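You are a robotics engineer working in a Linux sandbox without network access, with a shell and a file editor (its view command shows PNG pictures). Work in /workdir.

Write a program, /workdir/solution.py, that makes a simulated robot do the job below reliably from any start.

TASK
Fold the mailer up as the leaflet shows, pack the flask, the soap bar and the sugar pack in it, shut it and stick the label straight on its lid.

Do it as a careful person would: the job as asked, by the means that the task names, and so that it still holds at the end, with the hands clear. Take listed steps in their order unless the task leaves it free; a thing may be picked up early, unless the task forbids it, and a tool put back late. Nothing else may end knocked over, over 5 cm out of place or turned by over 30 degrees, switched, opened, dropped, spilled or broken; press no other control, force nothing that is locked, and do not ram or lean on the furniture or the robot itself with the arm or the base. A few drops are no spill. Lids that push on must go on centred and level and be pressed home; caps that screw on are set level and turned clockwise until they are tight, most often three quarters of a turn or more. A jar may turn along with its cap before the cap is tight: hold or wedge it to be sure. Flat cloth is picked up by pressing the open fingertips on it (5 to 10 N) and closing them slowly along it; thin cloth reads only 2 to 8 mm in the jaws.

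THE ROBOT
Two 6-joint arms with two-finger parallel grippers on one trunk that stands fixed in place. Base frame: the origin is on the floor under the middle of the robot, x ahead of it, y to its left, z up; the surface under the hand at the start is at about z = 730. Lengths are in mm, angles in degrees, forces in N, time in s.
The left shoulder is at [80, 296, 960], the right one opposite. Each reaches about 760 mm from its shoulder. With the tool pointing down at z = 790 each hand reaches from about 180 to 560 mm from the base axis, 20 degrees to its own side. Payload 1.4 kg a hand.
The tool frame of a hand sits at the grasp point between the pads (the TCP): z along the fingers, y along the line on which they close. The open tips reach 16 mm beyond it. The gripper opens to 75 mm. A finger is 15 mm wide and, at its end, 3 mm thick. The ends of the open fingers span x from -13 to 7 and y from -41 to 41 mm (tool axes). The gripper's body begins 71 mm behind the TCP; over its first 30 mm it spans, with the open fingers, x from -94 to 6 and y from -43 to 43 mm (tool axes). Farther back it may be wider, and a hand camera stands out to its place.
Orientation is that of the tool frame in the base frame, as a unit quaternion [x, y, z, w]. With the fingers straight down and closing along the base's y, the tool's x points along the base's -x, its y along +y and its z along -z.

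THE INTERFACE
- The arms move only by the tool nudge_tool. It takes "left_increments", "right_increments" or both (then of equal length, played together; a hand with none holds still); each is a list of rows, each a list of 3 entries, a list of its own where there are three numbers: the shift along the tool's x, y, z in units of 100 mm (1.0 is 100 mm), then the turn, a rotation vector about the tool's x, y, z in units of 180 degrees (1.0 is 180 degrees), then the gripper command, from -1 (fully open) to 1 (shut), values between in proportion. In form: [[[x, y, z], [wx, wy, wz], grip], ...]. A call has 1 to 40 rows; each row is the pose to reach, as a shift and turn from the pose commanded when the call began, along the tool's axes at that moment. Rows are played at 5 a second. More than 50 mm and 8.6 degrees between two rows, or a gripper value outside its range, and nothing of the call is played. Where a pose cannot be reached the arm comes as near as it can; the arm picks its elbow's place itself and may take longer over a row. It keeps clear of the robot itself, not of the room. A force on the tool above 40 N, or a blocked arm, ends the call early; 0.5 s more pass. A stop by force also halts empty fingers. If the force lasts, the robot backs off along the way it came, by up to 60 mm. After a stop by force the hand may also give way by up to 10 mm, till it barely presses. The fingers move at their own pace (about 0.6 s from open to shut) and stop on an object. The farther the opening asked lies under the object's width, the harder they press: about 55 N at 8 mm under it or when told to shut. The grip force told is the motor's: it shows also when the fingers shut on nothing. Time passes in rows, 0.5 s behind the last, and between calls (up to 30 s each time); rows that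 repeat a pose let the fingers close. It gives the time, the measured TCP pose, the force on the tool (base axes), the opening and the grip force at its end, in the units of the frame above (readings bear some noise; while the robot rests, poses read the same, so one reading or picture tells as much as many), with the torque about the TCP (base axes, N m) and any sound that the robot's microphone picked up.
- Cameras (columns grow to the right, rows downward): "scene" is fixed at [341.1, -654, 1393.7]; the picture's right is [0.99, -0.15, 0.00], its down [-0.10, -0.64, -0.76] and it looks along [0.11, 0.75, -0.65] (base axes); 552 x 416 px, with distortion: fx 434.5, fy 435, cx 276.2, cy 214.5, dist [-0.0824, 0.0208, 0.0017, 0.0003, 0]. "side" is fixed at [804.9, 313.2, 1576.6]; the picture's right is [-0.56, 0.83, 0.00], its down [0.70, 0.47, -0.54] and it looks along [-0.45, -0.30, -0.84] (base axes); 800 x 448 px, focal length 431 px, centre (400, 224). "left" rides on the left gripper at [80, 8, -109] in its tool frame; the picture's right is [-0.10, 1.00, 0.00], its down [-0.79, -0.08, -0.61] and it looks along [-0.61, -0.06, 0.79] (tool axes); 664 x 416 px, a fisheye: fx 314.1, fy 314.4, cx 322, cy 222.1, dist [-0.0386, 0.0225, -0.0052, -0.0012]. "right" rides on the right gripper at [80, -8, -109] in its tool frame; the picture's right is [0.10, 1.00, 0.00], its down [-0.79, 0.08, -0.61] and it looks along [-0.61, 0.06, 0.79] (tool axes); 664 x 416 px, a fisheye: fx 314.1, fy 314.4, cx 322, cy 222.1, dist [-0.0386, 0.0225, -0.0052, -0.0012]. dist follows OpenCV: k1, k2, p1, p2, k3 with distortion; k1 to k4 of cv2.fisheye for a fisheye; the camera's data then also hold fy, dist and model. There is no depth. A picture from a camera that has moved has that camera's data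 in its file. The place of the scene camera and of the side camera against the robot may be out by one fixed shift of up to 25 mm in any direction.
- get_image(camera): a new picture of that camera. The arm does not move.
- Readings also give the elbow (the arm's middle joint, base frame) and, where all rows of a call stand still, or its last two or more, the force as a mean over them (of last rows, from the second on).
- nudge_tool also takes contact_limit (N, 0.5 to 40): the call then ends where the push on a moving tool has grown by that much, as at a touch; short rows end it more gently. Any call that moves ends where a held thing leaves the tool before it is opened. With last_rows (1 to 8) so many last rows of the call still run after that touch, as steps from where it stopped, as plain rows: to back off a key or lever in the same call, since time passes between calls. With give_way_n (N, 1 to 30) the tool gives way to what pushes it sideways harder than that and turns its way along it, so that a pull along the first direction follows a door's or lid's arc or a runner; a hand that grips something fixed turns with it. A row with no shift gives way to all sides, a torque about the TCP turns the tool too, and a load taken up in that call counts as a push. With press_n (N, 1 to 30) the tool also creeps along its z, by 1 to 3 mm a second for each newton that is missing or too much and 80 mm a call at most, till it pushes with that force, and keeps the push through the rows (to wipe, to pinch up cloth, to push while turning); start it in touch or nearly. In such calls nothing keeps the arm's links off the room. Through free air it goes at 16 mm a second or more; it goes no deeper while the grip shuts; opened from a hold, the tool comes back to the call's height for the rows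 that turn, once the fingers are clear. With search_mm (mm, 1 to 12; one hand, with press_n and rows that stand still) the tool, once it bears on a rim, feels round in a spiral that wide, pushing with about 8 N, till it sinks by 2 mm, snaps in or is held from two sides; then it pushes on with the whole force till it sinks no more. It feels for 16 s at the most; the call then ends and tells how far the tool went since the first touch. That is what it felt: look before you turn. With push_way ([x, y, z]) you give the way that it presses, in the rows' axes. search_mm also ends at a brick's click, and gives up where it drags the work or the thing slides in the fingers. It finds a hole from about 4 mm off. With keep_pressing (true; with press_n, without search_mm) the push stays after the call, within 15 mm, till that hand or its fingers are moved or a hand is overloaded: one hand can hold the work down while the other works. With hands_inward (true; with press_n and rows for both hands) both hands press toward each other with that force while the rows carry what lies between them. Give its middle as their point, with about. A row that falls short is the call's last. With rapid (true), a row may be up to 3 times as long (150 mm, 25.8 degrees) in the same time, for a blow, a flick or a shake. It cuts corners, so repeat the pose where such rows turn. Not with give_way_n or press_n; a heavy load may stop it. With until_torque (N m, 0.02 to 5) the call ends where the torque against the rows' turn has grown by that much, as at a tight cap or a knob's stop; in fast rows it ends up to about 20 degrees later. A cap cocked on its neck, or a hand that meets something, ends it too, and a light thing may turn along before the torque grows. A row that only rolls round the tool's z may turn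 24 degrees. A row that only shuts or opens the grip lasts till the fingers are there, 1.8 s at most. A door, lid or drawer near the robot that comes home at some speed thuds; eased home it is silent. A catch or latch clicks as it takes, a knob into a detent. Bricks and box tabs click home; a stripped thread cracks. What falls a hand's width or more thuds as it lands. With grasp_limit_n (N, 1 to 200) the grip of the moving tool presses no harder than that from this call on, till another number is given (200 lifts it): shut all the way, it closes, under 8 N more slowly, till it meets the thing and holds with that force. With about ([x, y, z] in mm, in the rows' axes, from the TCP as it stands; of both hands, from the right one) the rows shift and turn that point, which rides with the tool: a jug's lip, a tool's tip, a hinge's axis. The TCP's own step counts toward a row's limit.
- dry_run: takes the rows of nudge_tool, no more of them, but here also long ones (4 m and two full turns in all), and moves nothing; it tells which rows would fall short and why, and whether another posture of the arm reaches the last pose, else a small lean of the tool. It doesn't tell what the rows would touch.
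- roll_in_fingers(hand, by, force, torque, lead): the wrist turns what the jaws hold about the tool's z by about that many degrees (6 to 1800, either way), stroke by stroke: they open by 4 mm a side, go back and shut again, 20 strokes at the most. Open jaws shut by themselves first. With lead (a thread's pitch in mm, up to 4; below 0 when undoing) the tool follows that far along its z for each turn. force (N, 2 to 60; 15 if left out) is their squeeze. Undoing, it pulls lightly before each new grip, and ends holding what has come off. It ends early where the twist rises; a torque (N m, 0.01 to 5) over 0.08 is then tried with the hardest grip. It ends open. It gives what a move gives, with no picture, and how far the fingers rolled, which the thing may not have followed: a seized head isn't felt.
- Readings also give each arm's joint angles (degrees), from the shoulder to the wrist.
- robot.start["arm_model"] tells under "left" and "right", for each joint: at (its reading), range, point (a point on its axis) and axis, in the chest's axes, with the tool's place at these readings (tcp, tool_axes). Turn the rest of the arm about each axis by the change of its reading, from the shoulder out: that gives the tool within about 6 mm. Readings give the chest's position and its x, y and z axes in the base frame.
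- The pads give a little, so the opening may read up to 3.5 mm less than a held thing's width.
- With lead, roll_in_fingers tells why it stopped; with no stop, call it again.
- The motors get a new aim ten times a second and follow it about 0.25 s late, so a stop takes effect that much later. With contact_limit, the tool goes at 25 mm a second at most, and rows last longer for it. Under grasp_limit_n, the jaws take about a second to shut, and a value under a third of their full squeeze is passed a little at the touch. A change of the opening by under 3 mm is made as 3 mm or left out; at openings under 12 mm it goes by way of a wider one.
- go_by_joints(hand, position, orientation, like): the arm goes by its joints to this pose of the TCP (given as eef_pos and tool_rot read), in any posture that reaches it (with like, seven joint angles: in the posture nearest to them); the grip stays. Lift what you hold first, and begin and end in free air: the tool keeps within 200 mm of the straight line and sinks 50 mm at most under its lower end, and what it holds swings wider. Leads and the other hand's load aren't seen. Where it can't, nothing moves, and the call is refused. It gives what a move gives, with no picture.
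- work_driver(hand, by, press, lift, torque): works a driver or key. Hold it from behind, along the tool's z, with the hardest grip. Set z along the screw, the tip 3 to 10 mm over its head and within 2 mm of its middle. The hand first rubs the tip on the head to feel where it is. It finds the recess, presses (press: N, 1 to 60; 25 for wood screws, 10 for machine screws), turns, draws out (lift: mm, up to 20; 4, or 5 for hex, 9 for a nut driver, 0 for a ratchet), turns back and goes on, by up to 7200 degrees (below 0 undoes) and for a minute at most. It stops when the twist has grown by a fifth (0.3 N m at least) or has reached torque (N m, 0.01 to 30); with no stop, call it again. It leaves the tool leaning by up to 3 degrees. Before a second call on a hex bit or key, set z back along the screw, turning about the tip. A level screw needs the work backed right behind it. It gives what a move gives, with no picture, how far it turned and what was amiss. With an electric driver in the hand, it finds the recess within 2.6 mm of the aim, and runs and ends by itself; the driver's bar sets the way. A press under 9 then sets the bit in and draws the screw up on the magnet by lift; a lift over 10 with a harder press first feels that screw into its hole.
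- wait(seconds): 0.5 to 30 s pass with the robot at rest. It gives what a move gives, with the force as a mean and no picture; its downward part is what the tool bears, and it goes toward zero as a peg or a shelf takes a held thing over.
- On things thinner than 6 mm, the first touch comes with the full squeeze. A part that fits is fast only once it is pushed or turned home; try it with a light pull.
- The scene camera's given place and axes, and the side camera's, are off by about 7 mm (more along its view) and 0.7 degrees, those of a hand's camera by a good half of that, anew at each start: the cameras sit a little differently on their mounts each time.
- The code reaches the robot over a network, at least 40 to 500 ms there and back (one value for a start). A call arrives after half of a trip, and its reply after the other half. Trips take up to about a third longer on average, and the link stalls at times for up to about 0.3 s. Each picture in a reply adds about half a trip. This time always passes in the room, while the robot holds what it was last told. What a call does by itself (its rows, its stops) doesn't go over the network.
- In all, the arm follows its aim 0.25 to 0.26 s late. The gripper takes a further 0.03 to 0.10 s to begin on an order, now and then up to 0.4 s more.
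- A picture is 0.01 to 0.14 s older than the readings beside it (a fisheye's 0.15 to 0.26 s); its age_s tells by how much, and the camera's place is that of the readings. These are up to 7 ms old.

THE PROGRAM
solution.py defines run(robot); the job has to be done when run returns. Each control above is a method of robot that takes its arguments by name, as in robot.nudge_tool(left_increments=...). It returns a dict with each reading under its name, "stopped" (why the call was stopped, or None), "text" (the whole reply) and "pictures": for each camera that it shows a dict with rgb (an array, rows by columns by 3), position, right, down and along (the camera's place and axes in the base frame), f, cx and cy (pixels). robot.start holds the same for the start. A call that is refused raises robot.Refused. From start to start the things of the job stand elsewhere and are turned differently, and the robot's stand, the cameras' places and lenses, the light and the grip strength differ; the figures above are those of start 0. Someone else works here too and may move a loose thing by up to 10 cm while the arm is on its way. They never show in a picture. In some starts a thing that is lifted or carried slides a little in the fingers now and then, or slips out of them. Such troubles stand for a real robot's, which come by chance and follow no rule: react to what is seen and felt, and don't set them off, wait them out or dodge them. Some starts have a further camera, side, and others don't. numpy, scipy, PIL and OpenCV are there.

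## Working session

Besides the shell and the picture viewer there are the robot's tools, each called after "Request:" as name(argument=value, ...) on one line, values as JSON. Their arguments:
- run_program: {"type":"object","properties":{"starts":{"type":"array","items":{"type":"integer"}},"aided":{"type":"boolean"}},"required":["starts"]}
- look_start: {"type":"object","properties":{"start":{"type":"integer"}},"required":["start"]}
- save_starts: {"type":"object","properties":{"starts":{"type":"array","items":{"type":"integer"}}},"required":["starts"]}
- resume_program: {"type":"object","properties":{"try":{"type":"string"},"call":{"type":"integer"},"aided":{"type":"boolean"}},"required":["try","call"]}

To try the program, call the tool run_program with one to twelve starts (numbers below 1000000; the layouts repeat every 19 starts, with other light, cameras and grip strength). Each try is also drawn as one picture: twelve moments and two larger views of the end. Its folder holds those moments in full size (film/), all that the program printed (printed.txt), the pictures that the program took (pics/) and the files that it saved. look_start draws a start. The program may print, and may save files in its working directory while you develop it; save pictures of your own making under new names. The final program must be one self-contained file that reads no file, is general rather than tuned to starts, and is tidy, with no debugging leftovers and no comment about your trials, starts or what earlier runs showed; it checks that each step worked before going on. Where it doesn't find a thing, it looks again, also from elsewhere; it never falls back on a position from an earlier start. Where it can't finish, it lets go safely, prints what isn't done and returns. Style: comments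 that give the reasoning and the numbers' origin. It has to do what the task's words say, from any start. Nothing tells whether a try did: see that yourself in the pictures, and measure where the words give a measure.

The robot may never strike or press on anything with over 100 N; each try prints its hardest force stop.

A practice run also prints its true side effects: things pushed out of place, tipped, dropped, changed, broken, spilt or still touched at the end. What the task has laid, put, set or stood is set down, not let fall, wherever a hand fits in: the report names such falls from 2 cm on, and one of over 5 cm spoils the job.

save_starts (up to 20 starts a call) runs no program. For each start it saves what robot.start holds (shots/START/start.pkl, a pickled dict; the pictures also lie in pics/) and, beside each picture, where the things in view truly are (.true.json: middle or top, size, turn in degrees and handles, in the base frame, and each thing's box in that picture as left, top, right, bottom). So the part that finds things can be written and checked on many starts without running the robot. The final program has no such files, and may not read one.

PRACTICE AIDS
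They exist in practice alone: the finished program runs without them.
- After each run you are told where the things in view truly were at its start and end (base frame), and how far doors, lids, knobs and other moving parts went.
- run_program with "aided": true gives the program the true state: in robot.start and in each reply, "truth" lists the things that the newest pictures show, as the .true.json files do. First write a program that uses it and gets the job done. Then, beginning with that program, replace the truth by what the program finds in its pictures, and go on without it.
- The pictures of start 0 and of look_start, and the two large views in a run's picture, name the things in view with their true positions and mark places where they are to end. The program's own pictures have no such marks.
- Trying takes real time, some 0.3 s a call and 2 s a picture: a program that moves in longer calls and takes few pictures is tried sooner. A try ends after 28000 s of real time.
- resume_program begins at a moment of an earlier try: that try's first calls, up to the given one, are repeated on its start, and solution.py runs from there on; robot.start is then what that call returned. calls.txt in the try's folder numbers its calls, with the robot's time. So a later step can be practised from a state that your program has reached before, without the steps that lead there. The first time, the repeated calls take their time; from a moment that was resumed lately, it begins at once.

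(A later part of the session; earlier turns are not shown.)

```bash
cd /workdir && cat > /tmp/e2.py <<'E'
import sys; sys.path.insert(0,'/workdir/tools')
from ed import *
sub('job',"                with contextlib.suppress(Failure):\n                    getattr(rehearsal","                with contextlib.suppress(Outdone):\n                    getattr(rehearsal")
sub('job',"            raise Failure('a better site is known')","            raise Outdone")
sub('job','''class Rehearsal(Job):''','''class Outdone(Exception):
    """A better site is known than the one that is being rehearsed."""


class Rehearsal(Job):''')
sub('job',"            arm.opening = np.ravel(opening)[-1]","            arm.opening = arm.width = np.ravel(opening)[-1]")
m='/workdir/tools/mock.py'
sub(m,"os.makedirs('/tmp/mock',exist_ok=True); os.chdir('/tmp/mock')\n","n=sys.argv[1] if len(sys.argv)>1 else 12\nos.makedirs(f'/tmp/mock/{n}',exist_ok=True); os.chdir(f'/tmp/mock/{n}')\n")
sub(m,"open('/workdir/solution.py')","open(os.environ.get('SOL','/workdir/solution.py'))")
sub(m,"_check=g['Bot'].check\n","""FOOT={0:727,1:671,2:679,3:685,4:747,5:673,6:670,7:676,8:612,9:625,10:727,11:651,12:670,13:625,14:696,15:636,16:642,17:691,18:670}
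g['match']=lambda p,looks,T,*a:(0.9,g['pose']([FOOT[int(n)],T[1,3],730],T[:3,:3]) if looks is g['LEAFLET_FOOT'] else T)
g['draw_arm']=lambda *a:None
_init=g['Tracker'].__init__
def init(s,arms):
    _init(s,arms); rng=np.random.default_rng(int(n)+100*int(os.environ.get('SEED',0)))
    for h in arms: s.x[s.block[h]]=rng.normal(0,g['ARM_SPREAD'])*0.8
    s.adopt(s.x,s.P)
g['Tracker'].__init__=init
_check=g['Bot'].check
""")
sub(m,"list(range(0,len(joints),2))+[-1]","list(range(0,len(joints),4))+[-1]")
sub(m,"if x<-0.5}","if x<-3}")
sub('/workdir/exp/common.py',"    def went(b, h","    site0 = Job.best_site\n    def sited(b, *a):\n        S = site0(b, *a); b.robot.say('site', *S[:2, 3].round().astype(int), round(yaw(S))); return S\n    Job.best_site = sited\n    def went(b, h")
E
python3 /tmp/e2.py && python3 tools/build.py all && cat > tools/mocks.sh <<'E'
#!/bin/bash
# mocks.sh starts... : the planning-only mock on many layouts, two at a time
export OMP_NUM_THREADS=1 OPENBLAS_NUM_THREADS=1; mkdir -p /tmp/mock; cp /workdir/solution.py /tmp/mock/sol.py; export SOL=/tmp/mock/sol.py
printf '%s\n' "$@" | xargs -P 2 -I{} sh -c 'python3 /workdir/tools/mock.py {} > /tmp/mock/{}.txt 2>&1'
E
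cat > tools/mocksum.sh <<'E'
#!/bin/bash
for n in "$@"; do echo "== $n $(tail -1 /tmp/mock/$n.txt) slides $(grep -c 'ee place' /tmp/mock/$n.txt)"; grep -E "Trouble|BAD|GIVEN|Error|line [0-9]| -0\.[1-9]$" /tmp/mock/$n.txt | cut -c1-150 | awk '{k=$0; sub(/^\[[0-9]*\] /,"",k)} !s[k]++' | head -${N:-6}; done
E
chmod +x tools/*.sh; time tools/mocks.sh 15 13; tools/mocksum.sh 15 13
```

```text
== 15 mock ok, calls 98, 3 s slides 4
[59] Trouble with creasing a back ear: no hand can get at a free place for the sugar pack
[98] GIVEN UP 2
== 13 mock ok, calls 774, 63 s slides 0
[368] Trouble with raising the back wall and rolling the left side: no hand can get at the left back ear
[371] BAD right ['let_go:1371', 'withdraw:2270'] {'plat': -22}
[372] BAD right ['travel:1154', 'park:1169'] {'plat': -11}
[394] right back ear -10 90 -0.1
[449] BAD right ['draw_down:1527', 'close_side:1590'] {'plat': -31}
[503] BAD right ['press_tabs:1567', 'seat:1575'] {'plat': -7}
real	1m3.745s
user	1m6.938s
sys	0m0.205s
```

```bash
cd /workdir && export OMP_NUM_THREADS=1; (tools/mocks.sh 0 1 2 3 4 5 6 7 8 9 10 11 12 14 16 17 18 &) ; sed -n 1,6p /tmp/mock/15.txt; grep -A12 "DONE 9" /tmp/mock/13.txt | cut -c1-120; python3 - <<'E'
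import sys; sys.path.insert(0,'/workdir/tools')
from lib import *
for n in (15,6,9,16): print(n,{k[:4]:(t['centre'][:2],t['yaw']) for k,t in layout(n).items() if 'mailer ' not in k})
b=bot_from('81:15','1'); a=b.work_area([b.tracker.M]); print({k:round(t.distance(a).min()) for k,t in b.things.items()})
E
```

```text
[40] DONE 0 find_mailer 1s
[56] DONE 1 find_things 0s
[59] Trouble with creasing a back ear: no hand can get at a free place for the sugar pack
[72] Trouble with creasing a back ear: no hand can get at a free place for the sugar pack
[85] Trouble with creasing a back ear: no hand can get at a free place for the sugar pack
[98] Trouble with creasing a back ear: no hand can get at a free place for the sugar pack
[347] DONE 9 crease_end 5s
[347] site 413 -77 -81
[347] front wall left 65 34 1
[360] right back ear 5 90 0.2
[368] Trouble with raising the back wall and rolling the left side: no hand can get at the left back ear
[371] BAD right ['let_go:1371', 'withdraw:2270'] {'plat': -22}
[372] BAD right ['travel:1154', 'park:1169'] {'plat': -11}
[381] site 378 -67 -90
[381] front wall left 65 34 1.0
[394] right back ear -10 90 -0.1
[403] left back ear 46 90 0.1
[414] right back ear 35 -0.0
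[425] left side 30 -5 0.8
15 {'mail': ([275.0, 162.0], -84.0), 'flas': ([353.0, 447.0], 4.0), 'soap': ([491.0, 427.0], 73.0), 'suga': ([225.0, 452.0], -96.0), 'labe': ([243.0, -300.0], -65.0)}
6 {'mail': ([334.0, -68.0], -99.0), 'flas': ([465.0, 206.0], -18.0), 'soap': ([653.0, 300.0], 170.0), 'suga': ([236.0, 383.0], 83.0), 'labe': ([301.0, -401.0], -102.0)}
9 {'mail': ([243.0, 152.0], -82.0), 'flas': ([220.0, 512.0], 95.0), 'soap': ([499.0, 383.0], 90.0), 'suga': ([399.0, 474.0], -50.0), 'labe': ([378.0, -180.0], -91.0)}
16 {'mail': ([297.0, -54.0], -94.0), 'flas': ([224.0, 393.0], -83.0), 'soap': ([386.0, 279.0], -96.0), 'suga': ([275.0, 270.0], 72.0), 'labe': ([326.0, -383.0], -118.0)}
{'flask': 23, 'soap bar': 65, 'sugar pack': 20, 'label': 124, 'leaflet': 61}
```

```bash
cd /workdir && while pgrep -f tools/mock.py >/dev/null; do sleep 5; done; N=5 tools/mocksum.sh 0 1 2 3 4 5 6 7 8 9 10 11 12 14 16 17 18
```

```text
== 0 mock ok, calls 672, 31 s slides 0
[350] BAD left ['press_tabs:1567', 'seat:1575'] {'plat': -13}
[356] BAD right ['draw_down:1527', 'close_side:1590'] {'plat': -16}
[410] BAD right ['press_tabs:1567', 'seat:1575'] {'plat': -9}
== 1 mock ok, calls 694, 41 s slides 0
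[392] BAD right ['draw_down:1527', 'close_side:1590'] {'plat': -9}
[446] BAD right ['press_tabs:1567', 'seat:1575'] {'plat': -5}
== 2 mock ok, calls 740, 49 s slides 0
[414] BAD right ['draw_down:1527', 'close_side:1590'] {'plat': -17}
[451] BAD right ['travel:1154', 'approach:1160'] {'plat': -9}
[453] BAD right ['roll:1554', 'close_side:1584'] {'plat': -5}
[468] BAD right ['press_tabs:1567', 'seat:1575'] {'plat': -11}
== 3 mock ok, calls 718, 40 s slides 0
[229] BAD left ['prise:1317', 'fold_flat:2365'] {'plat': -7}
[230] BAD left ['prise:1320', 'fold_flat:2365'] {'plat': -4}
[369] BAD left ['let_go:1371', 'hold_back_ear:1509'] {'plat': -9}
[371] BAD left ['travel:1154', 'approach:1160'] {'plat': -12}
[373] BAD left ['roll:1554', 'close_side:1584'] {'plat': -9}
== 4 mock ok, calls 696, 41 s slides 0
[205] BAD left ['prise:1317', 'fold_flat:2365'] {'plat': -7}
[206] BAD left ['prise:1320', 'fold_flat:2365'] {'plat': -4}
[345] BAD left ['let_go:1371', 'hold_back_ear:1509'] {'plat': -5}
[364] BAD left ['press_tabs:1567', 'seat:1575'] {'plat': -4}
[365] BAD left ['press_tabs:1567', 'seat:1575'] {'plat': -15}
== 5 mock ok, calls 686, 48 s slides 0
[217] BAD right ['prise:1317', 'fold_flat:2365'] {'plat': -9}
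[218] BAD right ['prise:1320', 'fold_flat:2365'] {'plat': -7}
[347] BAD right ['travel:1154', 'approach:1160'] {'plat': -6}
[356] BAD left ['let_go:1371', 'hold_back_ear:1509'] {'plat': -9}
[359] BAD left ['travel:1154', 'approach:1160'] {'plat': -5}
== 6 mock ok, calls 714, 45 s slides 0
[381] BAD right ['draw_down:1527', 'close_side:1590'] {'plat': -5}
[660] label 0 50 -40 -0.1
== 7 mock ok, calls 716, 44 s slides 0
== 8 mock ok, calls 819, 58 s slides 0
[448] left back ear 51 86 -0.3
[457] BAD right ['let_go:1371', 'raise_back:1489'] {'plat': -31}
[460] BAD right ['travel:1154', 'approach:1160'] {'plat': -17}
== 9 mock ok, calls 515, 54 s slides 0
[235] BAD right ['prise:1317', 'fold_flat:2365'] {'plat': -14}
[236] BAD right ['prise:1320', 'fold_flat:2365'] {'plat': -11}
[332] right side 10 -0.2
[335] BAD right ['pinch:1357', 'swing_side:1452'] {'plat': -9}
[337] BAD right ['pinch:1357', 'swing_side:1452'] {'plat': -4}
== 10 mock ok, calls 706, 46 s slides 0
[221] left front ear 90 30 10 -0.2
[362] BAD left ['press_tabs:1567', 'seat:1575'] {'plat': -3}
== 11 mock ok, calls 779, 54 s slides 0
== 12 mock ok, calls 683, 38 s slides 0
== 14 mock ok, calls 713, 42 s slides 0
[388] BAD right ['draw_down:1527', 'close_side:1590'] {'plat': -11}
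[431] BAD right ['press_tabs:1567', 'seat:1575'] {'plat': -7}
== 16 mock ok, calls 719, 52 s slides 0
[398] BAD left ['press_tabs:1567', 'seat:1575'] {'plat': -5}
== 17 mock ok, calls 684, 41 s slides 0
[212] BAD left ['prise:1317', 'fold_flat:2365'] {'plat': -5}
[352] BAD left ['let_go:1371', 'hold_back_ear:1509'] {'plat': -3}
[370] BAD left ['press_tabs:1567', 'seat:1575'] {'plat': -4}
[371] BAD left ['press_tabs:1567', 'seat:1575'] {'plat': -14}
[377] BAD right ['draw_down:1527', 'close_side:1590'] {'plat': -13}
== 18 mock ok, calls 366, 46 s slides 6
[312] Trouble with creasing the right end: no hand can get at a free place for the soap bar
[340] Trouble with creasing the right end: no hand can get at a free place for the flask
[366] GIVEN UP 9
```

```bash
cd /workdir && wc -l src/*.py && cat src/job.py
```

```text
   122 src/arm.py
   102 src/base.py
   323 src/bot.py
    67 src/cam.py
    70 src/dev.py
   123 src/find.py
   528 src/fold.py
   302 src/job.py
   119 src/model.py
   364 src/pack.py
   118 src/shape.py
   233 src/track.py
  2471 total


# ---------------------------------------------------------------- the job

class Job(Packer):
    """The stages of the job. Each first brings the mailer to a site, then does what is still to do, and checks it."""

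    def lacks(self, crease, least):
        return self.tracker.angles[crease] < least

    def require(self, crease, least):
        self.check(not self.lacks(crease, least), f'the {crease} panel stands at {self.tracker.angles[crease]:.0f} degrees, not {least} or more')

    def find_things(self):
        self.survey(list(LOOKS))
        self.find_leaflet()
        self.locate('label')

    def raise_panel(self, site, name, least, peak):
        if self.lacks(name, least):
            self.shift(site)
            self.fold_flat(name, least, peak)

    def raise_first_ear(self):
        """Till an ear stands there is no hold to move the blank by, so the one comes first that lies better."""
        def ease(name):
            return self.best(self.prise_options(name), lambda *option: self.rate_prise(name, 178, card, *option))[1]

        self.clear_way([self.tracker.M])
        card = self.card()
        self.fold_flat(max([side + ' back ear' for side in HANDS], key=ease), 90, 178)

    def crease_end(self, site, side):
        self.shift(site)
        holder = self.hold_front([other(side)], [72])
        for _ in range(2):
            if self.lacks(side + ' front ear', 85):
                self.fold_front_ear(side)
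        self.require(side + ' front ear', 80)
        if self.lacks(side + ' outer', 15):
            self.raise_side(side)
        self.require(side + ' outer', 15)
        for _ in range(2):
            if self.lacks(side + ' top', 30):
                self.break_top(side)
        self.require(side + ' top', 30)
        self.let_go(holder)

    def fold_body(self, site):
        """Raise the back wall, which does not stand by itself, and roll the left side over the ears."""
        if self.lacks('left outer', 75):
            self.clear_way([site])
            # While the lid lies flat, the leaflet may keep the blank short of its site.
            self.shift(max((pose([-back, 0, 0]) @ site for back in range(0, 100, 5)), key=lambda M: min(self.clearance(M), 8)))
            self.park('left')
            self.raise_back('left', site)
            self.close_side('left', self.hold_back_ear('right'))
            self.let_go('right', 30, 90)
            self.look('right', moved=4, changed={'back': 85, 'right outer': 20}, spread=3)

    def fold_right_side(self, site):
        if self.lacks('right outer', 75):
            self.shift(site)
            self.hold_side('left')
            self.close_side('right')
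            self.let_go('left', 30)

    def lock_sides(self):
        for side in HANDS[::-1]:
            if self.clicks < 4:
                self.park(other(side))
                self.press_home(side)
        self.check(self.clicks >= 4, f'only {self.clicks} of the four tabs have clicked home')
        for hand in HANDS:
            self.park(hand)
        self.look('scene', moved=3, changed={'back': 87, 'lid': 0}, spread=2)

    def load(self, site, name):
        if name in self.things:
            self.shift(site)
            self.pack(name)

    def fold_flaps(self, site):
        self.shift(site)
        if self.lacks('tuck', 55) or self.lacks('right wing', 88):
            self.hold_lid('left')
            if self.lacks('tuck', 35):
                self.turn_tuck('right')
            if self.lacks('tuck', 55):
                self.fold_tuck('right')
            if self.lacks('right wing', 88):
                self.fold_wing('right')
            self.let_go('left', 35, 85)
        self.require('tuck', 55)
        self.require('right wing', 88)

    def fold_left_wing(self, site):
        if self.lacks('left wing', 88):
            self.shift(site)
            self.hold_front(['right'], [45, 60])
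            self.go('right', self.here('right'), push=-6 * UP)
            self.fold_wing('left')
            self.let_go('right')
        self.require('left wing', 88)

    def close(self, site):
        if self.lacks('lid', 85):
            self.shift(site)
            self.park('right')
            self.shut('left')
        self.require('lid', 85)
        self.choose_label_grip()        # the shut box cannot be shifted, so its site has to suit the label too

    def put_label_on(self):
        if not self.held:
            self.take_label()
        _, hand, grip = self.held
        self.lay_label(hand, grip)
        self.find_label(hand)

    def stick_label(self):
        hand = nearer(self.tracker.M)
        self.smooth_label(self.find_label(hand))
        askew = yaw(inv(self.find_label(hand)) @ self.tracker.M)
        self.check(abs(askew) < 10, f'the label lies {askew:.0f} degrees askew')

    # ------------------------------------------------------------ choosing the site

    def best_site(self, stage, *args):
        """The mailer's pose at which a stage has room, found by rehearsing it. Moving it or an item costs a little too."""
        M, costs = self.tracker.M, {}

        def site(step):
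            return pose(M[:3, 3] + [10 * step[0], 10 * step[1], 0], rot('z', yaw(M) + 3 * step[2]))

        def cost(step):
            if step not in costs:
                area = self.work_area([site(step)])
                items = sum(np.clip(1 - self.things[name].distance(area).min() / 35, 0, 0.3) for name in ITEMS if name in self.things)
                rehearsal = Rehearsal(self, min(costs.values(), default=np.inf))
                rehearsal.want = 0.4 * items + 0.1 * any(step) + 0.012 * np.linalg.norm(step) + (site(step)[1, 3] / 250) ** 4
                with contextlib.suppress(Outdone):
                    getattr(rehearsal, stage)(site(step), *args)
                costs[step] = rehearsal.want
            return costs[step]

        # The arms work best square to the mailer, with its middle about 360 mm ahead.
        square = [tuple(np.rint([(x - M[0, 3]) / 10, -share * M[1, 3] / 10, wrap(-90 - yaw(M)) / 3]).astype(int))
                  for x in (360, 330, 300) for share in (0, 1)]
        best = min([*square, (0, 0, 0)], key=cost)
        ways = sorted(np.array(list(np.ndindex(3, 3, 3))) - 1, key=np.linalg.norm)
        for size in (4, 2, 1):
            while True:
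                # Steps along one axis come first; slanting ones only where much is still amiss.
                moves = [tuple(best + size * way) for way in ways if np.abs(way).sum() == 1 or cost(best) > 0.7]
                better = next((move for move in moves if cost(move) < cost(best)), None)
                if better is None:
                    break
                best = better
        return site(best)

    # ------------------------------------------------------------ from stage to stage

    def withdraw(self):
        """Let go of the card and take both hands away."""
        for hand, arm in self.arms.items():
            if arm.adrift:
                self.anchor(hand)
            if not len(arm.load) and self.spare(self.posture(hand), card=self.card()) < 0:
                with contextlib.suppress(Failure):
                    self.let_go(hand, min(arm.width + 28, 75), 80)
        for hand in HANDS:
            self.park(hand)

    def review(self):
        """After a mishap, look at the mailer from both sides, trusting no crease."""
        for hand in HANDS:
            self.peer(hand, self.tracker.M[:3, 3], 300, (30, 45))
            self.look(hand, 'scene', moved=15, changed=self.tracker.angles if hand == HANDS[0] else None)

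    def perform(self, stage, *args):
        if stage in AT_A_SITE:
            args = self.best_site(stage, *args), *args
        getattr(self, stage)(*args)

    def attempt(self, what, stage, *args):
        """Do a stage; after a failure get clear, look again and take it up anew. Tells whether it is done."""
        for again in range(4):
            self.margin = Job.margin + 10 * again
            try:
                if again:
                    self.withdraw()
                    if self.things:
                        self.review()
                self.perform(stage, *args)
                return True
            except (Failure, self.robot.Refused) as trouble:
                print(f'Trouble with {what}: {trouble}')
        return False


class Outdone(Exception):
    """A better site is known than the one that is being rehearsed."""


class Rehearsal(Job):
    """Goes through a stage on the model alone, and adds up how short of room its steps are."""

    def __init__(self, job, limit):
        self.arms, self.tracker, self.clicks = copy.deepcopy((job.arms, job.tracker, job.clicks))
        self.things = {name: thing for name, thing in job.things.items() if name not in ITEMS}
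        self.hands = {name: nearer(thing.T) for name, thing in job.things.items()}
        self.want, self.limit = 0, limit

    def note(self, score):
        self.want += max(0.55 - score, 0) ** 2
        if self.want > self.limit:
            raise Outdone

    def choose(self, options, rating, what):
        option, score = self.best(options, rating)
        self.note(score)
        return option

    def go(self, hand, *path, opening=None, push=None, point=TIP, **_):
        arm = self.arms[hand]
        arm.goal = arm.q = arm.solve(path[-1], 0)
        arm.told = arm.goal if push is None else arm.goal + arm.give(arm.goal, push, point)
        if opening is not None:
            arm.opening = arm.width = np.ravel(opening)[-1]
        self.note(0.45 + min(self.spare(self.posture(hand), touching=True) / 15, arm.leeway(arm.goal) / 10))

    def travel(self, hand, T, opening=None):
        self.go(hand, T, opening=opening)

    def creep(self, hand, T, back):
        self.go(hand, T)

    def look(self, *names, changed=None, **_):
        self.tracker.loosen(0, changed or {})

    def check(self, condition, trouble):
        pass

    def dwell(self):
        pass

    def clear_way(self, sites):
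        pass

    def sweep(self, site):
        return [site]

    def shift(self, site):
        self.note(self.clearance(site) / 6 - 0.8)
        super().shift(site)
        self.tracker.put(site)

    def seat(self, side, clicks):
        self.press_tabs(side, [19], clicks)
        self.clicks = clicks

    def fold_flat(self, name, least, peak):
        for rest in (0, least - 12):
            self.look(changed={name: rest})
            self.prise(name, peak)

    def load(self, site, name):
        self.shift(site)
        self.choose(self.GRIPS, lambda *grip: self.rate_berth(self.hands[name], name, *grip), name)


STAGES = (('finding the mailer', 'find_mailer'),
          ('finding the goods and the label', 'find_things'),
          ('creasing a back ear', 'raise_first_ear'),
          *[(f'creasing the {side} back ear', 'raise_panel', side + ' back ear', 90, 178) for side in HANDS],
          *[(f'creasing the {side} inner wall', 'raise_panel', side + ' inner', 60, 118) for side in HANDS],
          ('raising the front wall', 'raise_panel', 'front', 74, 150),
          *[(f'creasing the {side} end', 'crease_end', side) for side in HANDS],
          ('raising the back wall and rolling the left side', 'fold_body'),
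          ('rolling the right side', 'fold_right_side'),
          ('locking the sides', 'lock_sides'),
          *[(f'packing the {name}', 'load', name) for name in ITEMS],
          ('folding the tuck flap and the right wing', 'fold_flaps'),
          ('folding the left wing', 'fold_left_wing'),
          ('shutting the lid', 'close'),
          ('laying the label on the lid', 'put_label_on'),
          ('rubbing the label down', 'stick_label'))
AT_A_SITE = ('raise_panel', 'crease_end', 'fold_body', 'fold_right_side', 'load', 'fold_flaps', 'fold_left_wing', 'close')


def run(robot):
    job, stages = Job(robot), list(STAGES)
    while stages and job.attempt(*stages[0]):
        del stages[0]
    try:
        if job.held and job.held[0] in ITEMS:
            job.put_back()
        job.withdraw()
    except (Failure, robot.Refused) as trouble:
        print(f'The hands may not be clear: {trouble}')
    print('Not done: ' + '; '.join(what for what, *_ in stages) if stages else 'Done.')
```

```bash
cd /workdir && cat src/bot.py
```

```text
# ---------------------------------------------------------------- moving

UP = np.array([0, 0, 1.0])
PRESS = -12.5 * UP      # N; with the card's friction of 0.35 it holds the blank against the creases' 3 N
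LEVERS = (8, 8, 7, 5, 4, 2.5)       # about how far the hand moves (mm) for a degree of each joint


class Stopped(Failure):
    """The robot ended a move early."""


def other(hand):
    return HANDS[hand == 'left']


def span(a, b):
    """About how far the hand moves between two sets of joint angles."""
    return np.abs((b - a) * LEVERS).max()


def route(arm, start, end, free):
    """Stops in joint space with free legs between them: straight, or over the top, or else
    where two trees of random steps meet that grow from both ends."""
    def moved(q, shift, turn=(0, 0, 0)):
        return arm.solve(pose(shift) @ arm.true_pose(q, 0) @ twist([0, 0, 0, *turn]))

    over = [[moved(q, by * UP) for q in ends] for by in (40, 90, 150) for ends in ([start], [end], [start, end])]
    for ways in [[]] + over:
        stops = [start, *ways, end]
        if all(arm.leeway(q) > 0 for q in ways) and all(map(free, stops, stops[1:])):
            return stops
    chance, trees = np.random.default_rng(0), ([[start]], [[end]])
    for k in range(1200):
        mine, theirs = trees[k % 2], trees[1 - k % 2]
        path = mine[chance.integers(len(mine))]
        q = moved(path[-1], chance.normal(25 * UP, 50), chance.normal(0, 12, 3))
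        if arm.leeway(q) > 0 and free(path[-1], q):
            mine.append(path + [q])
            rest = min(theirs, key=lambda one: span(one[-1], q))
            if free(q, rest[-1]):
                return (mine[-1] + rest[::-1])[::-1 if k % 2 else 1]
    raise Failure(f'the {arm.hand} hand finds no free way')


class Bot:
    """Moves the hands along true poses, making up for the arms' errors, softness and friction."""
    to_beat = -np.inf       # while options are compared, a rating under this need not be worked out in full

    def __init__(self, robot):
        self.robot = robot
        self.arms = {hand: Arm(robot.start, hand) for hand in HANDS}
        self.tracker = Tracker(self.arms)
        self.things = {}            # name: Block
        self.gains = {}             # each camera's white balance
        self.clicks = 0             # heard so far; each of the four tabs clicks home
        self.read(robot.start)

    def read(self, reply):
        self.reply = reply
        self.clicks += str(reply.get('heard')).count('click')
        for arm in self.arms.values():
            arm.take_reading(reply)

    def check(self, condition, trouble):
        if not condition:
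            raise Failure(trouble)

    def anchor(self, hand):
        """Rows count from the robot's last command, which is not known at the start or after a stop.
        A move by the joints, to where the hand already is, sets it."""
        arm = self.arms[hand]
        T = arm.read_pose(arm.goal)
        self.robot.go_by_joints(hand=hand, position=T[:3, 3].tolist(), like=np.insert(arm.goal, 2, 0).tolist(),
                                orientation=Rotation.from_matrix(T[:3, :3]).as_quat().tolist())
        arm.told, arm.adrift = arm.goal, False
        self.read(self.robot.wait(seconds=0.5))

    def picture(self, name, data=None):
        picture = Picture(name, data or self.robot.get_image(camera=name)['pictures'][name])
        if name in HANDS:
            picture.q, picture.way = self.arms[name].q, self.arms[name].way
        picture.T = self.tracker.camera(picture)[0]
        picture.colour = picture.rgb * self.gains.get(name, np.float32(1))
        picture.covered = np.zeros(picture.rgb.shape[:2], np.uint8)
        for arm in self.arms.values():
            draw_arm(picture.covered, picture, arm)
        return picture

    def glance(self, *names, moved=0, changed=None, spread=8, otherwise=None):
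        """Take pictures and bring the mailer's state up to date. Returns how many edge points fit.
        Changed gives the angles at which creases should now stand, otherwise those at which a failure would leave them."""
        pictures = [self.picture(name) for name in names]
        self.tracker.loosen(moved, changed or {}, spread)
        return self.tracker.update(pictures, changed or (), otherwise)

    def look(self, *names, moved=2, **creases):
        """As glance; where the mailer is not as expected, all cameras search for it."""
        self.check(self.glance(*names, moved=moved, **creases) or self.glance('scene', *HANDS, moved=20, **creases),
                   'the mailer cannot be made out')

    def send(self, hand, table, **options):
        """Play rows of commanded joint angles and opening, split where they pass the robot's 50 mm and 8.6 degrees."""
        arm = self.arms[hand]
        table = np.vstack([[*arm.told, arm.opening], table])
        poses = [arm.read_pose(row[:6]) for row in table]
        parts = [int(np.divide(gap(A, B), (45, 7.5)).max()) + 1 for A, B in zip(poses, poses[1:])]
        at = np.concatenate([i + np.arange(1, n + 1) / n for i, n in enumerate(parts)])
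        table = np.array([np.interp(at, np.arange(len(table)), column) for column in table.T]).T
        back, rows = inv(poses[0]), []
        for row in table[:40]:
            step = untwist(back @ arm.read_pose(row[:6]))
            rows.append([(step[:3] / 100).tolist(), (step[3:] / 180).tolist(), 1 - row[6] / 37.5])
        self.read(self.robot.nudge_tool(**{hand + '_increments': rows}, **options))
        stopped = self.reply['stopped'] or ''
        number = re.search(r'row (\d+)', stopped)
        done = int(number[1]) if number else len(rows)
        arm.told, arm.opening = table[done - 1, :6], float(table[done - 1, 6])
        if stopped or 'out of reach' in self.reply['text']:
            idle = self.arms[other(hand)]
            kept = [*idle.told, idle.opening]
            for one in (arm, idle) if stopped else (arm,):
                one.told, one.adrift = one.q, True      # the robot now holds the poses that it has got to
            # Card that slides along the pads also counts as a thing that has left the tool.
            if len(arm.load) or 'left the tool' not in stopped:
                arm.goal, arm.push, idle.push = arm.q, np.zeros(6), np.zeros(6)
                raise Stopped(f'the {hand} hand was stopped ({stopped or "out of reach"})')
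            if idle.push.any():
                self.send(idle.hand, [kept])
            done -= 1
        if done < len(table):
            self.send(hand, table[done:], **options)

    def follow(self, hand, joints, openings, push=None, point=TIP, hold=2, **options):
        """Run through these joint angles, each command ahead by the joint's friction lag. The joints are
        springs, so a push (N, at this point of the tool) is made by commanding them further still."""
        arm = self.arms[hand]
        commands, reached = [], arm.q
        for k, q in enumerate(joints):
            way = np.clip((q - reached) / 0.15, -1, 1)
            reached = np.where(np.abs(way) == 1, q, reached)
            share = min((k + 1) / min(len(joints), 4), 1)
            wanted = np.zeros(6) if push is None else arm.give(q, np.asarray(push, float), point)
            command = q + way * np.where(way > 0, arm.lag[1], arm.lag[0]) + (1 - share) * arm.push + share * wanted
            commands.append(np.clip(command, arm.range[:, 0] + 0.5, arm.range[:, 1] - 0.5))
        arm.goal, arm.push = joints[-1], wanted
        table = np.c_[commands, np.clip(openings, 0, 75)]
        self.send(hand, np.vstack([table] + [table[-1:]] * hold), **options)

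    def here(self, hand):
        return self.arms[hand].true_pose(self.arms[hand].goal, 0)

    def go(self, hand, *path, opening=None, speed=20, **options):
        """Lead the hand through these poses in straight lines; speed is in mm per row (5 rows a second).
        The opening is one value, set at once, or a list with a value for each pose."""
        arm = self.arms[hand]
        path = [self.here(hand), *path]
        opening = arm.opening if opening is None else opening
        stops = [opening] * len(path) if np.isscalar(opening) else [arm.opening, *opening]
        joints, openings = [], []
        for A, B, a, b in zip(path, path[1:], stops, stops[1:]):
            length, angle = gap(A, B)
            count = int(max(length / speed, abs(b - a) / speed, angle / min(5, speed / 2))) + 1
            if len(path) == 2 and (arm.push.any() or options.get('push') is not None):
                count = max(count, 4)
            for t in np.arange(1, count + 1) / count:
                joints.append(arm.solve(between(A, B, t)))
                openings.append(a + t * (b - a))
        worst = min(joints, key=arm.leeway)
        if arm.leeway(worst) < -2:
            raise Failure(f'the {hand} hand cannot reach that far (joints {worst.round()})')
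        self.follow(hand, joints, openings, **options)

    def creep(self, hand, T, back):
        """Come to a pose in two equal legs from `back` away; the first shows how far each joint trails here."""
        arm = self.arms[hand]
        self.go(hand, pose(back) @ T, hold=0)
        before = arm.goal
        self.go(hand, pose(np.divide(back, 2)) @ T, speed=6)
        for j in np.flatnonzero(np.abs(arm.goal - before) > 0.4):
            forward = arm.goal[j] > before[j]
            arm.lag[int(forward), j] = np.clip((arm.told[j] - arm.q[j]) * (1 if forward else -1), 0.2, 2)
        self.go(hand, T, speed=6)

    # ------------------------------------------------------------ keeping clear

    def posture(self, hand, T=None, opening=None, tip=None):
        """An arm's balls, as commanded and as they truly are: now, or with its hand at T and, if a tip
        is given, pressing down with it."""
        arm = self.arms[hand]
        if T is None:
            return balls(arm, arm.told, arm.opening), placed(arm, arm.goal, arm.opening)[1]
        q = arm.solve(T, 0)
        read, true = placed(arm, q, opening, T)
        return read if tip is None else balls(arm, q + arm.give(q, PRESS, tip), opening), true

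    def spare(self, body, beside=None, card=None, touching=False, but=()):
        """The room (mm) that an arm has beyond what it needs: from the robot's stand, the table, the things
        on it, the other arm (beside) and the card (a k-d tree). Touching lets the fingers off the last and the table."""
        read, true = body
        free = true[2 * len(ROUGH_FINGER):] if touching else true
        room = [np.maximum(read[:, 0] - PLATFORM[0], read[:, 2] - PLATFORM[1]) - read[:, 3], free[:, 2] - free[:, 3] - TABLE - 8]
        room += [thing.distance(true[:, :3]) - true[:, 3] - 8 for name, thing in self.things.items() if name not in but]
        if beside is not None:
            room += [distance(read, beside[0]) - GUARD, distance(true, beside[1]) - 15]
        if card is not None:
            room.append(card.query(free[:, :3], distance_upper_bound=120)[0] - free[:, 3] - (4 if touching else 12))
        return min(np.min(r) for r in room)

    def card(self, angles=None, M=None):
        return cKDTree(card_points(self.tracker.M if M is None else M, {**self.tracker.angles, **(angles or {})}))

    def clearance(self, M):
        """How far the card would be from feeder and leaflet, with the mailer at this pose."""
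        points = card_points(M, self.tracker.angles)
        return min([np.inf] + [thing.distance(points).min() for name, thing in self.things.items() if name not in ITEMS])

    def rate(self, hand, keys, beside=None, cards=None, but=()):
        """How well a hand fits these poses and openings: 1 with room to spare, below 0 not at all."""
        arm = self.arms[hand]
        worst = min(1, *[(arm.leeway(arm.solve(key[0], 0)) - 1.5) / 10 for key in keys])
        for key, card in zip(keys, cards or [None] * len(keys)):
            if worst > self.to_beat:
                worst = min(worst, self.spare(self.posture(hand, *key), beside, card, True, but) / 15)
        return worst

    def best(self, options, rating):
        """The first option that rates well, or else the best one; and its rating."""
        outer, best, highest = self.to_beat, options[0], -np.inf
        for option in options:
            self.to_beat = highest
            score = rating(*option)
            if score > highest:
                best, highest = option, score
            if highest > 0.7:
                break
        self.to_beat = outer
        return best, highest

    def choose(self, options, rating, what):
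        option, score = self.best(options, rating)
        self.check(score > -0.3, f'no hand can get at {what}')
        return option

    def travel(self, hand, T, opening=None, speed=30):
        """Go to T through free air, by the joints, round whatever is in the way."""
        arm = self.arms[hand]
        if arm.adrift:
            self.anchor(hand)
        opening = arm.opening if opening is None else opening
        start, end = arm.goal, arm.solve(T)
        if arm.leeway(end) < -2:
            raise Failure(f'the {hand} hand cannot reach that far (joints {end.round()})')
        beside, card, wide = self.posture(other(hand)), self.card(), max(opening, arm.opening)

        def spare(q):
            return self.spare(placed(arm, q, wide), beside, card)

        def steps(a, b, size):
            return np.linspace(a, b, int(span(a, b) / size) + 2)[1:]

        def free(a, b):
            # Where the hand starts or ends close to something, the way must lead straight off it.
            return all(spare(q) > min(0, *[room + 0.2 * span(q, at) for at, room in ends]) - 2 for q in steps(a, b, 15))

        ends = [(q, spare(q)) for q in (start, end)]
        stops = route(arm, start, end, free)
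        joints = np.vstack([steps(a, b, speed) for a, b in zip(stops, stops[1:])])
        self.follow(hand, list(joints), [opening] * len(joints))

    def approach(self, hand, place, opening=None):
        """Travel to the pose that place() gives and have a look; once more if the mailer has moved meanwhile."""
        for _ in range(3):
            T = place()
            self.travel(hand, T, opening)
            self.look(hand)
            if gap(T, place())[0] < 15:
                return
        raise Failure('the mailer does not keep still')

    def park(self, hand):
        T = pose([310, 380 if hand == 'left' else -380, 970], DOWN)
        if gap(T, self.arms[hand].true_pose())[0] > 30:
            self.travel(hand, T)

    # ------------------------------------------------------------ getting one's bearings

    # Poses of the left hand (the right one's mirror them) from which it looks at the blank: x, y from the blank,
    # height, and bearing, pitch and lean. They work each joint through the range in which it is used later.
    VIEWS = ((330, 60, 210, 180, 0, 0), (450, 220, 150, 90, 25, 0), (330, 130, 140, 180, 10, 40), (340, 60, 130, 100, 25, 30),
             (400, 40, 130, 220, -10, 0), (330, 90, 130, 180, 20, -20), (420, 200, 140, 80, 0, -20))

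    def find_mailer(self):
        """Find the blank, and measure each arm's errors on it."""
        for hand in HANDS:
            self.park(hand)
        score, M = max((find_blank(self.picture(name)) for name in ('scene', *HANDS)), key=lambda found: found[0])
        if score < 0.3:
            raise Failure('the flat mailer is not to be seen')
        self.tracker.put(M)
        self.first_look('scene')
        for hand, s in zip(HANDS, (1, -1)):
            good = 0
            for x, y, z, bearing, pitch, lean in self.VIEWS:
                T = pose([x, s * (y + np.clip(s * self.tracker.M[1, 3], 0, 120)), TABLE + z], upright(s * bearing, pitch, s * lean))
                if self.rate(hand, [(T, 75)]) > 0:
                    self.travel(hand, T, 75)
                    good += bool(self.glance(hand) if good > 2 else self.first_look(hand))
            if good < 3:
                raise Failure(f'the {hand} camera does not make out the mailer')
            self.park(hand)

    def first_look(self, name):
        """A look from a camera whose place is so uncertain that the blank has to be searched for."""
        picture = self.picture(name)
        score, M = find_blank(picture)
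        off = gap(M, self.tracker.M) if score else (np.inf, 0)
        if off[0] < 120 and off[1] < 15:
            picture.T = self.tracker.M @ inv(M) @ picture.T
            self.gains[name] = white_balance(picture, card_points(self.tracker.M, {}))
            picture.colour = picture.rgb * self.gains[name]
        return self.tracker.observe(picture)
```

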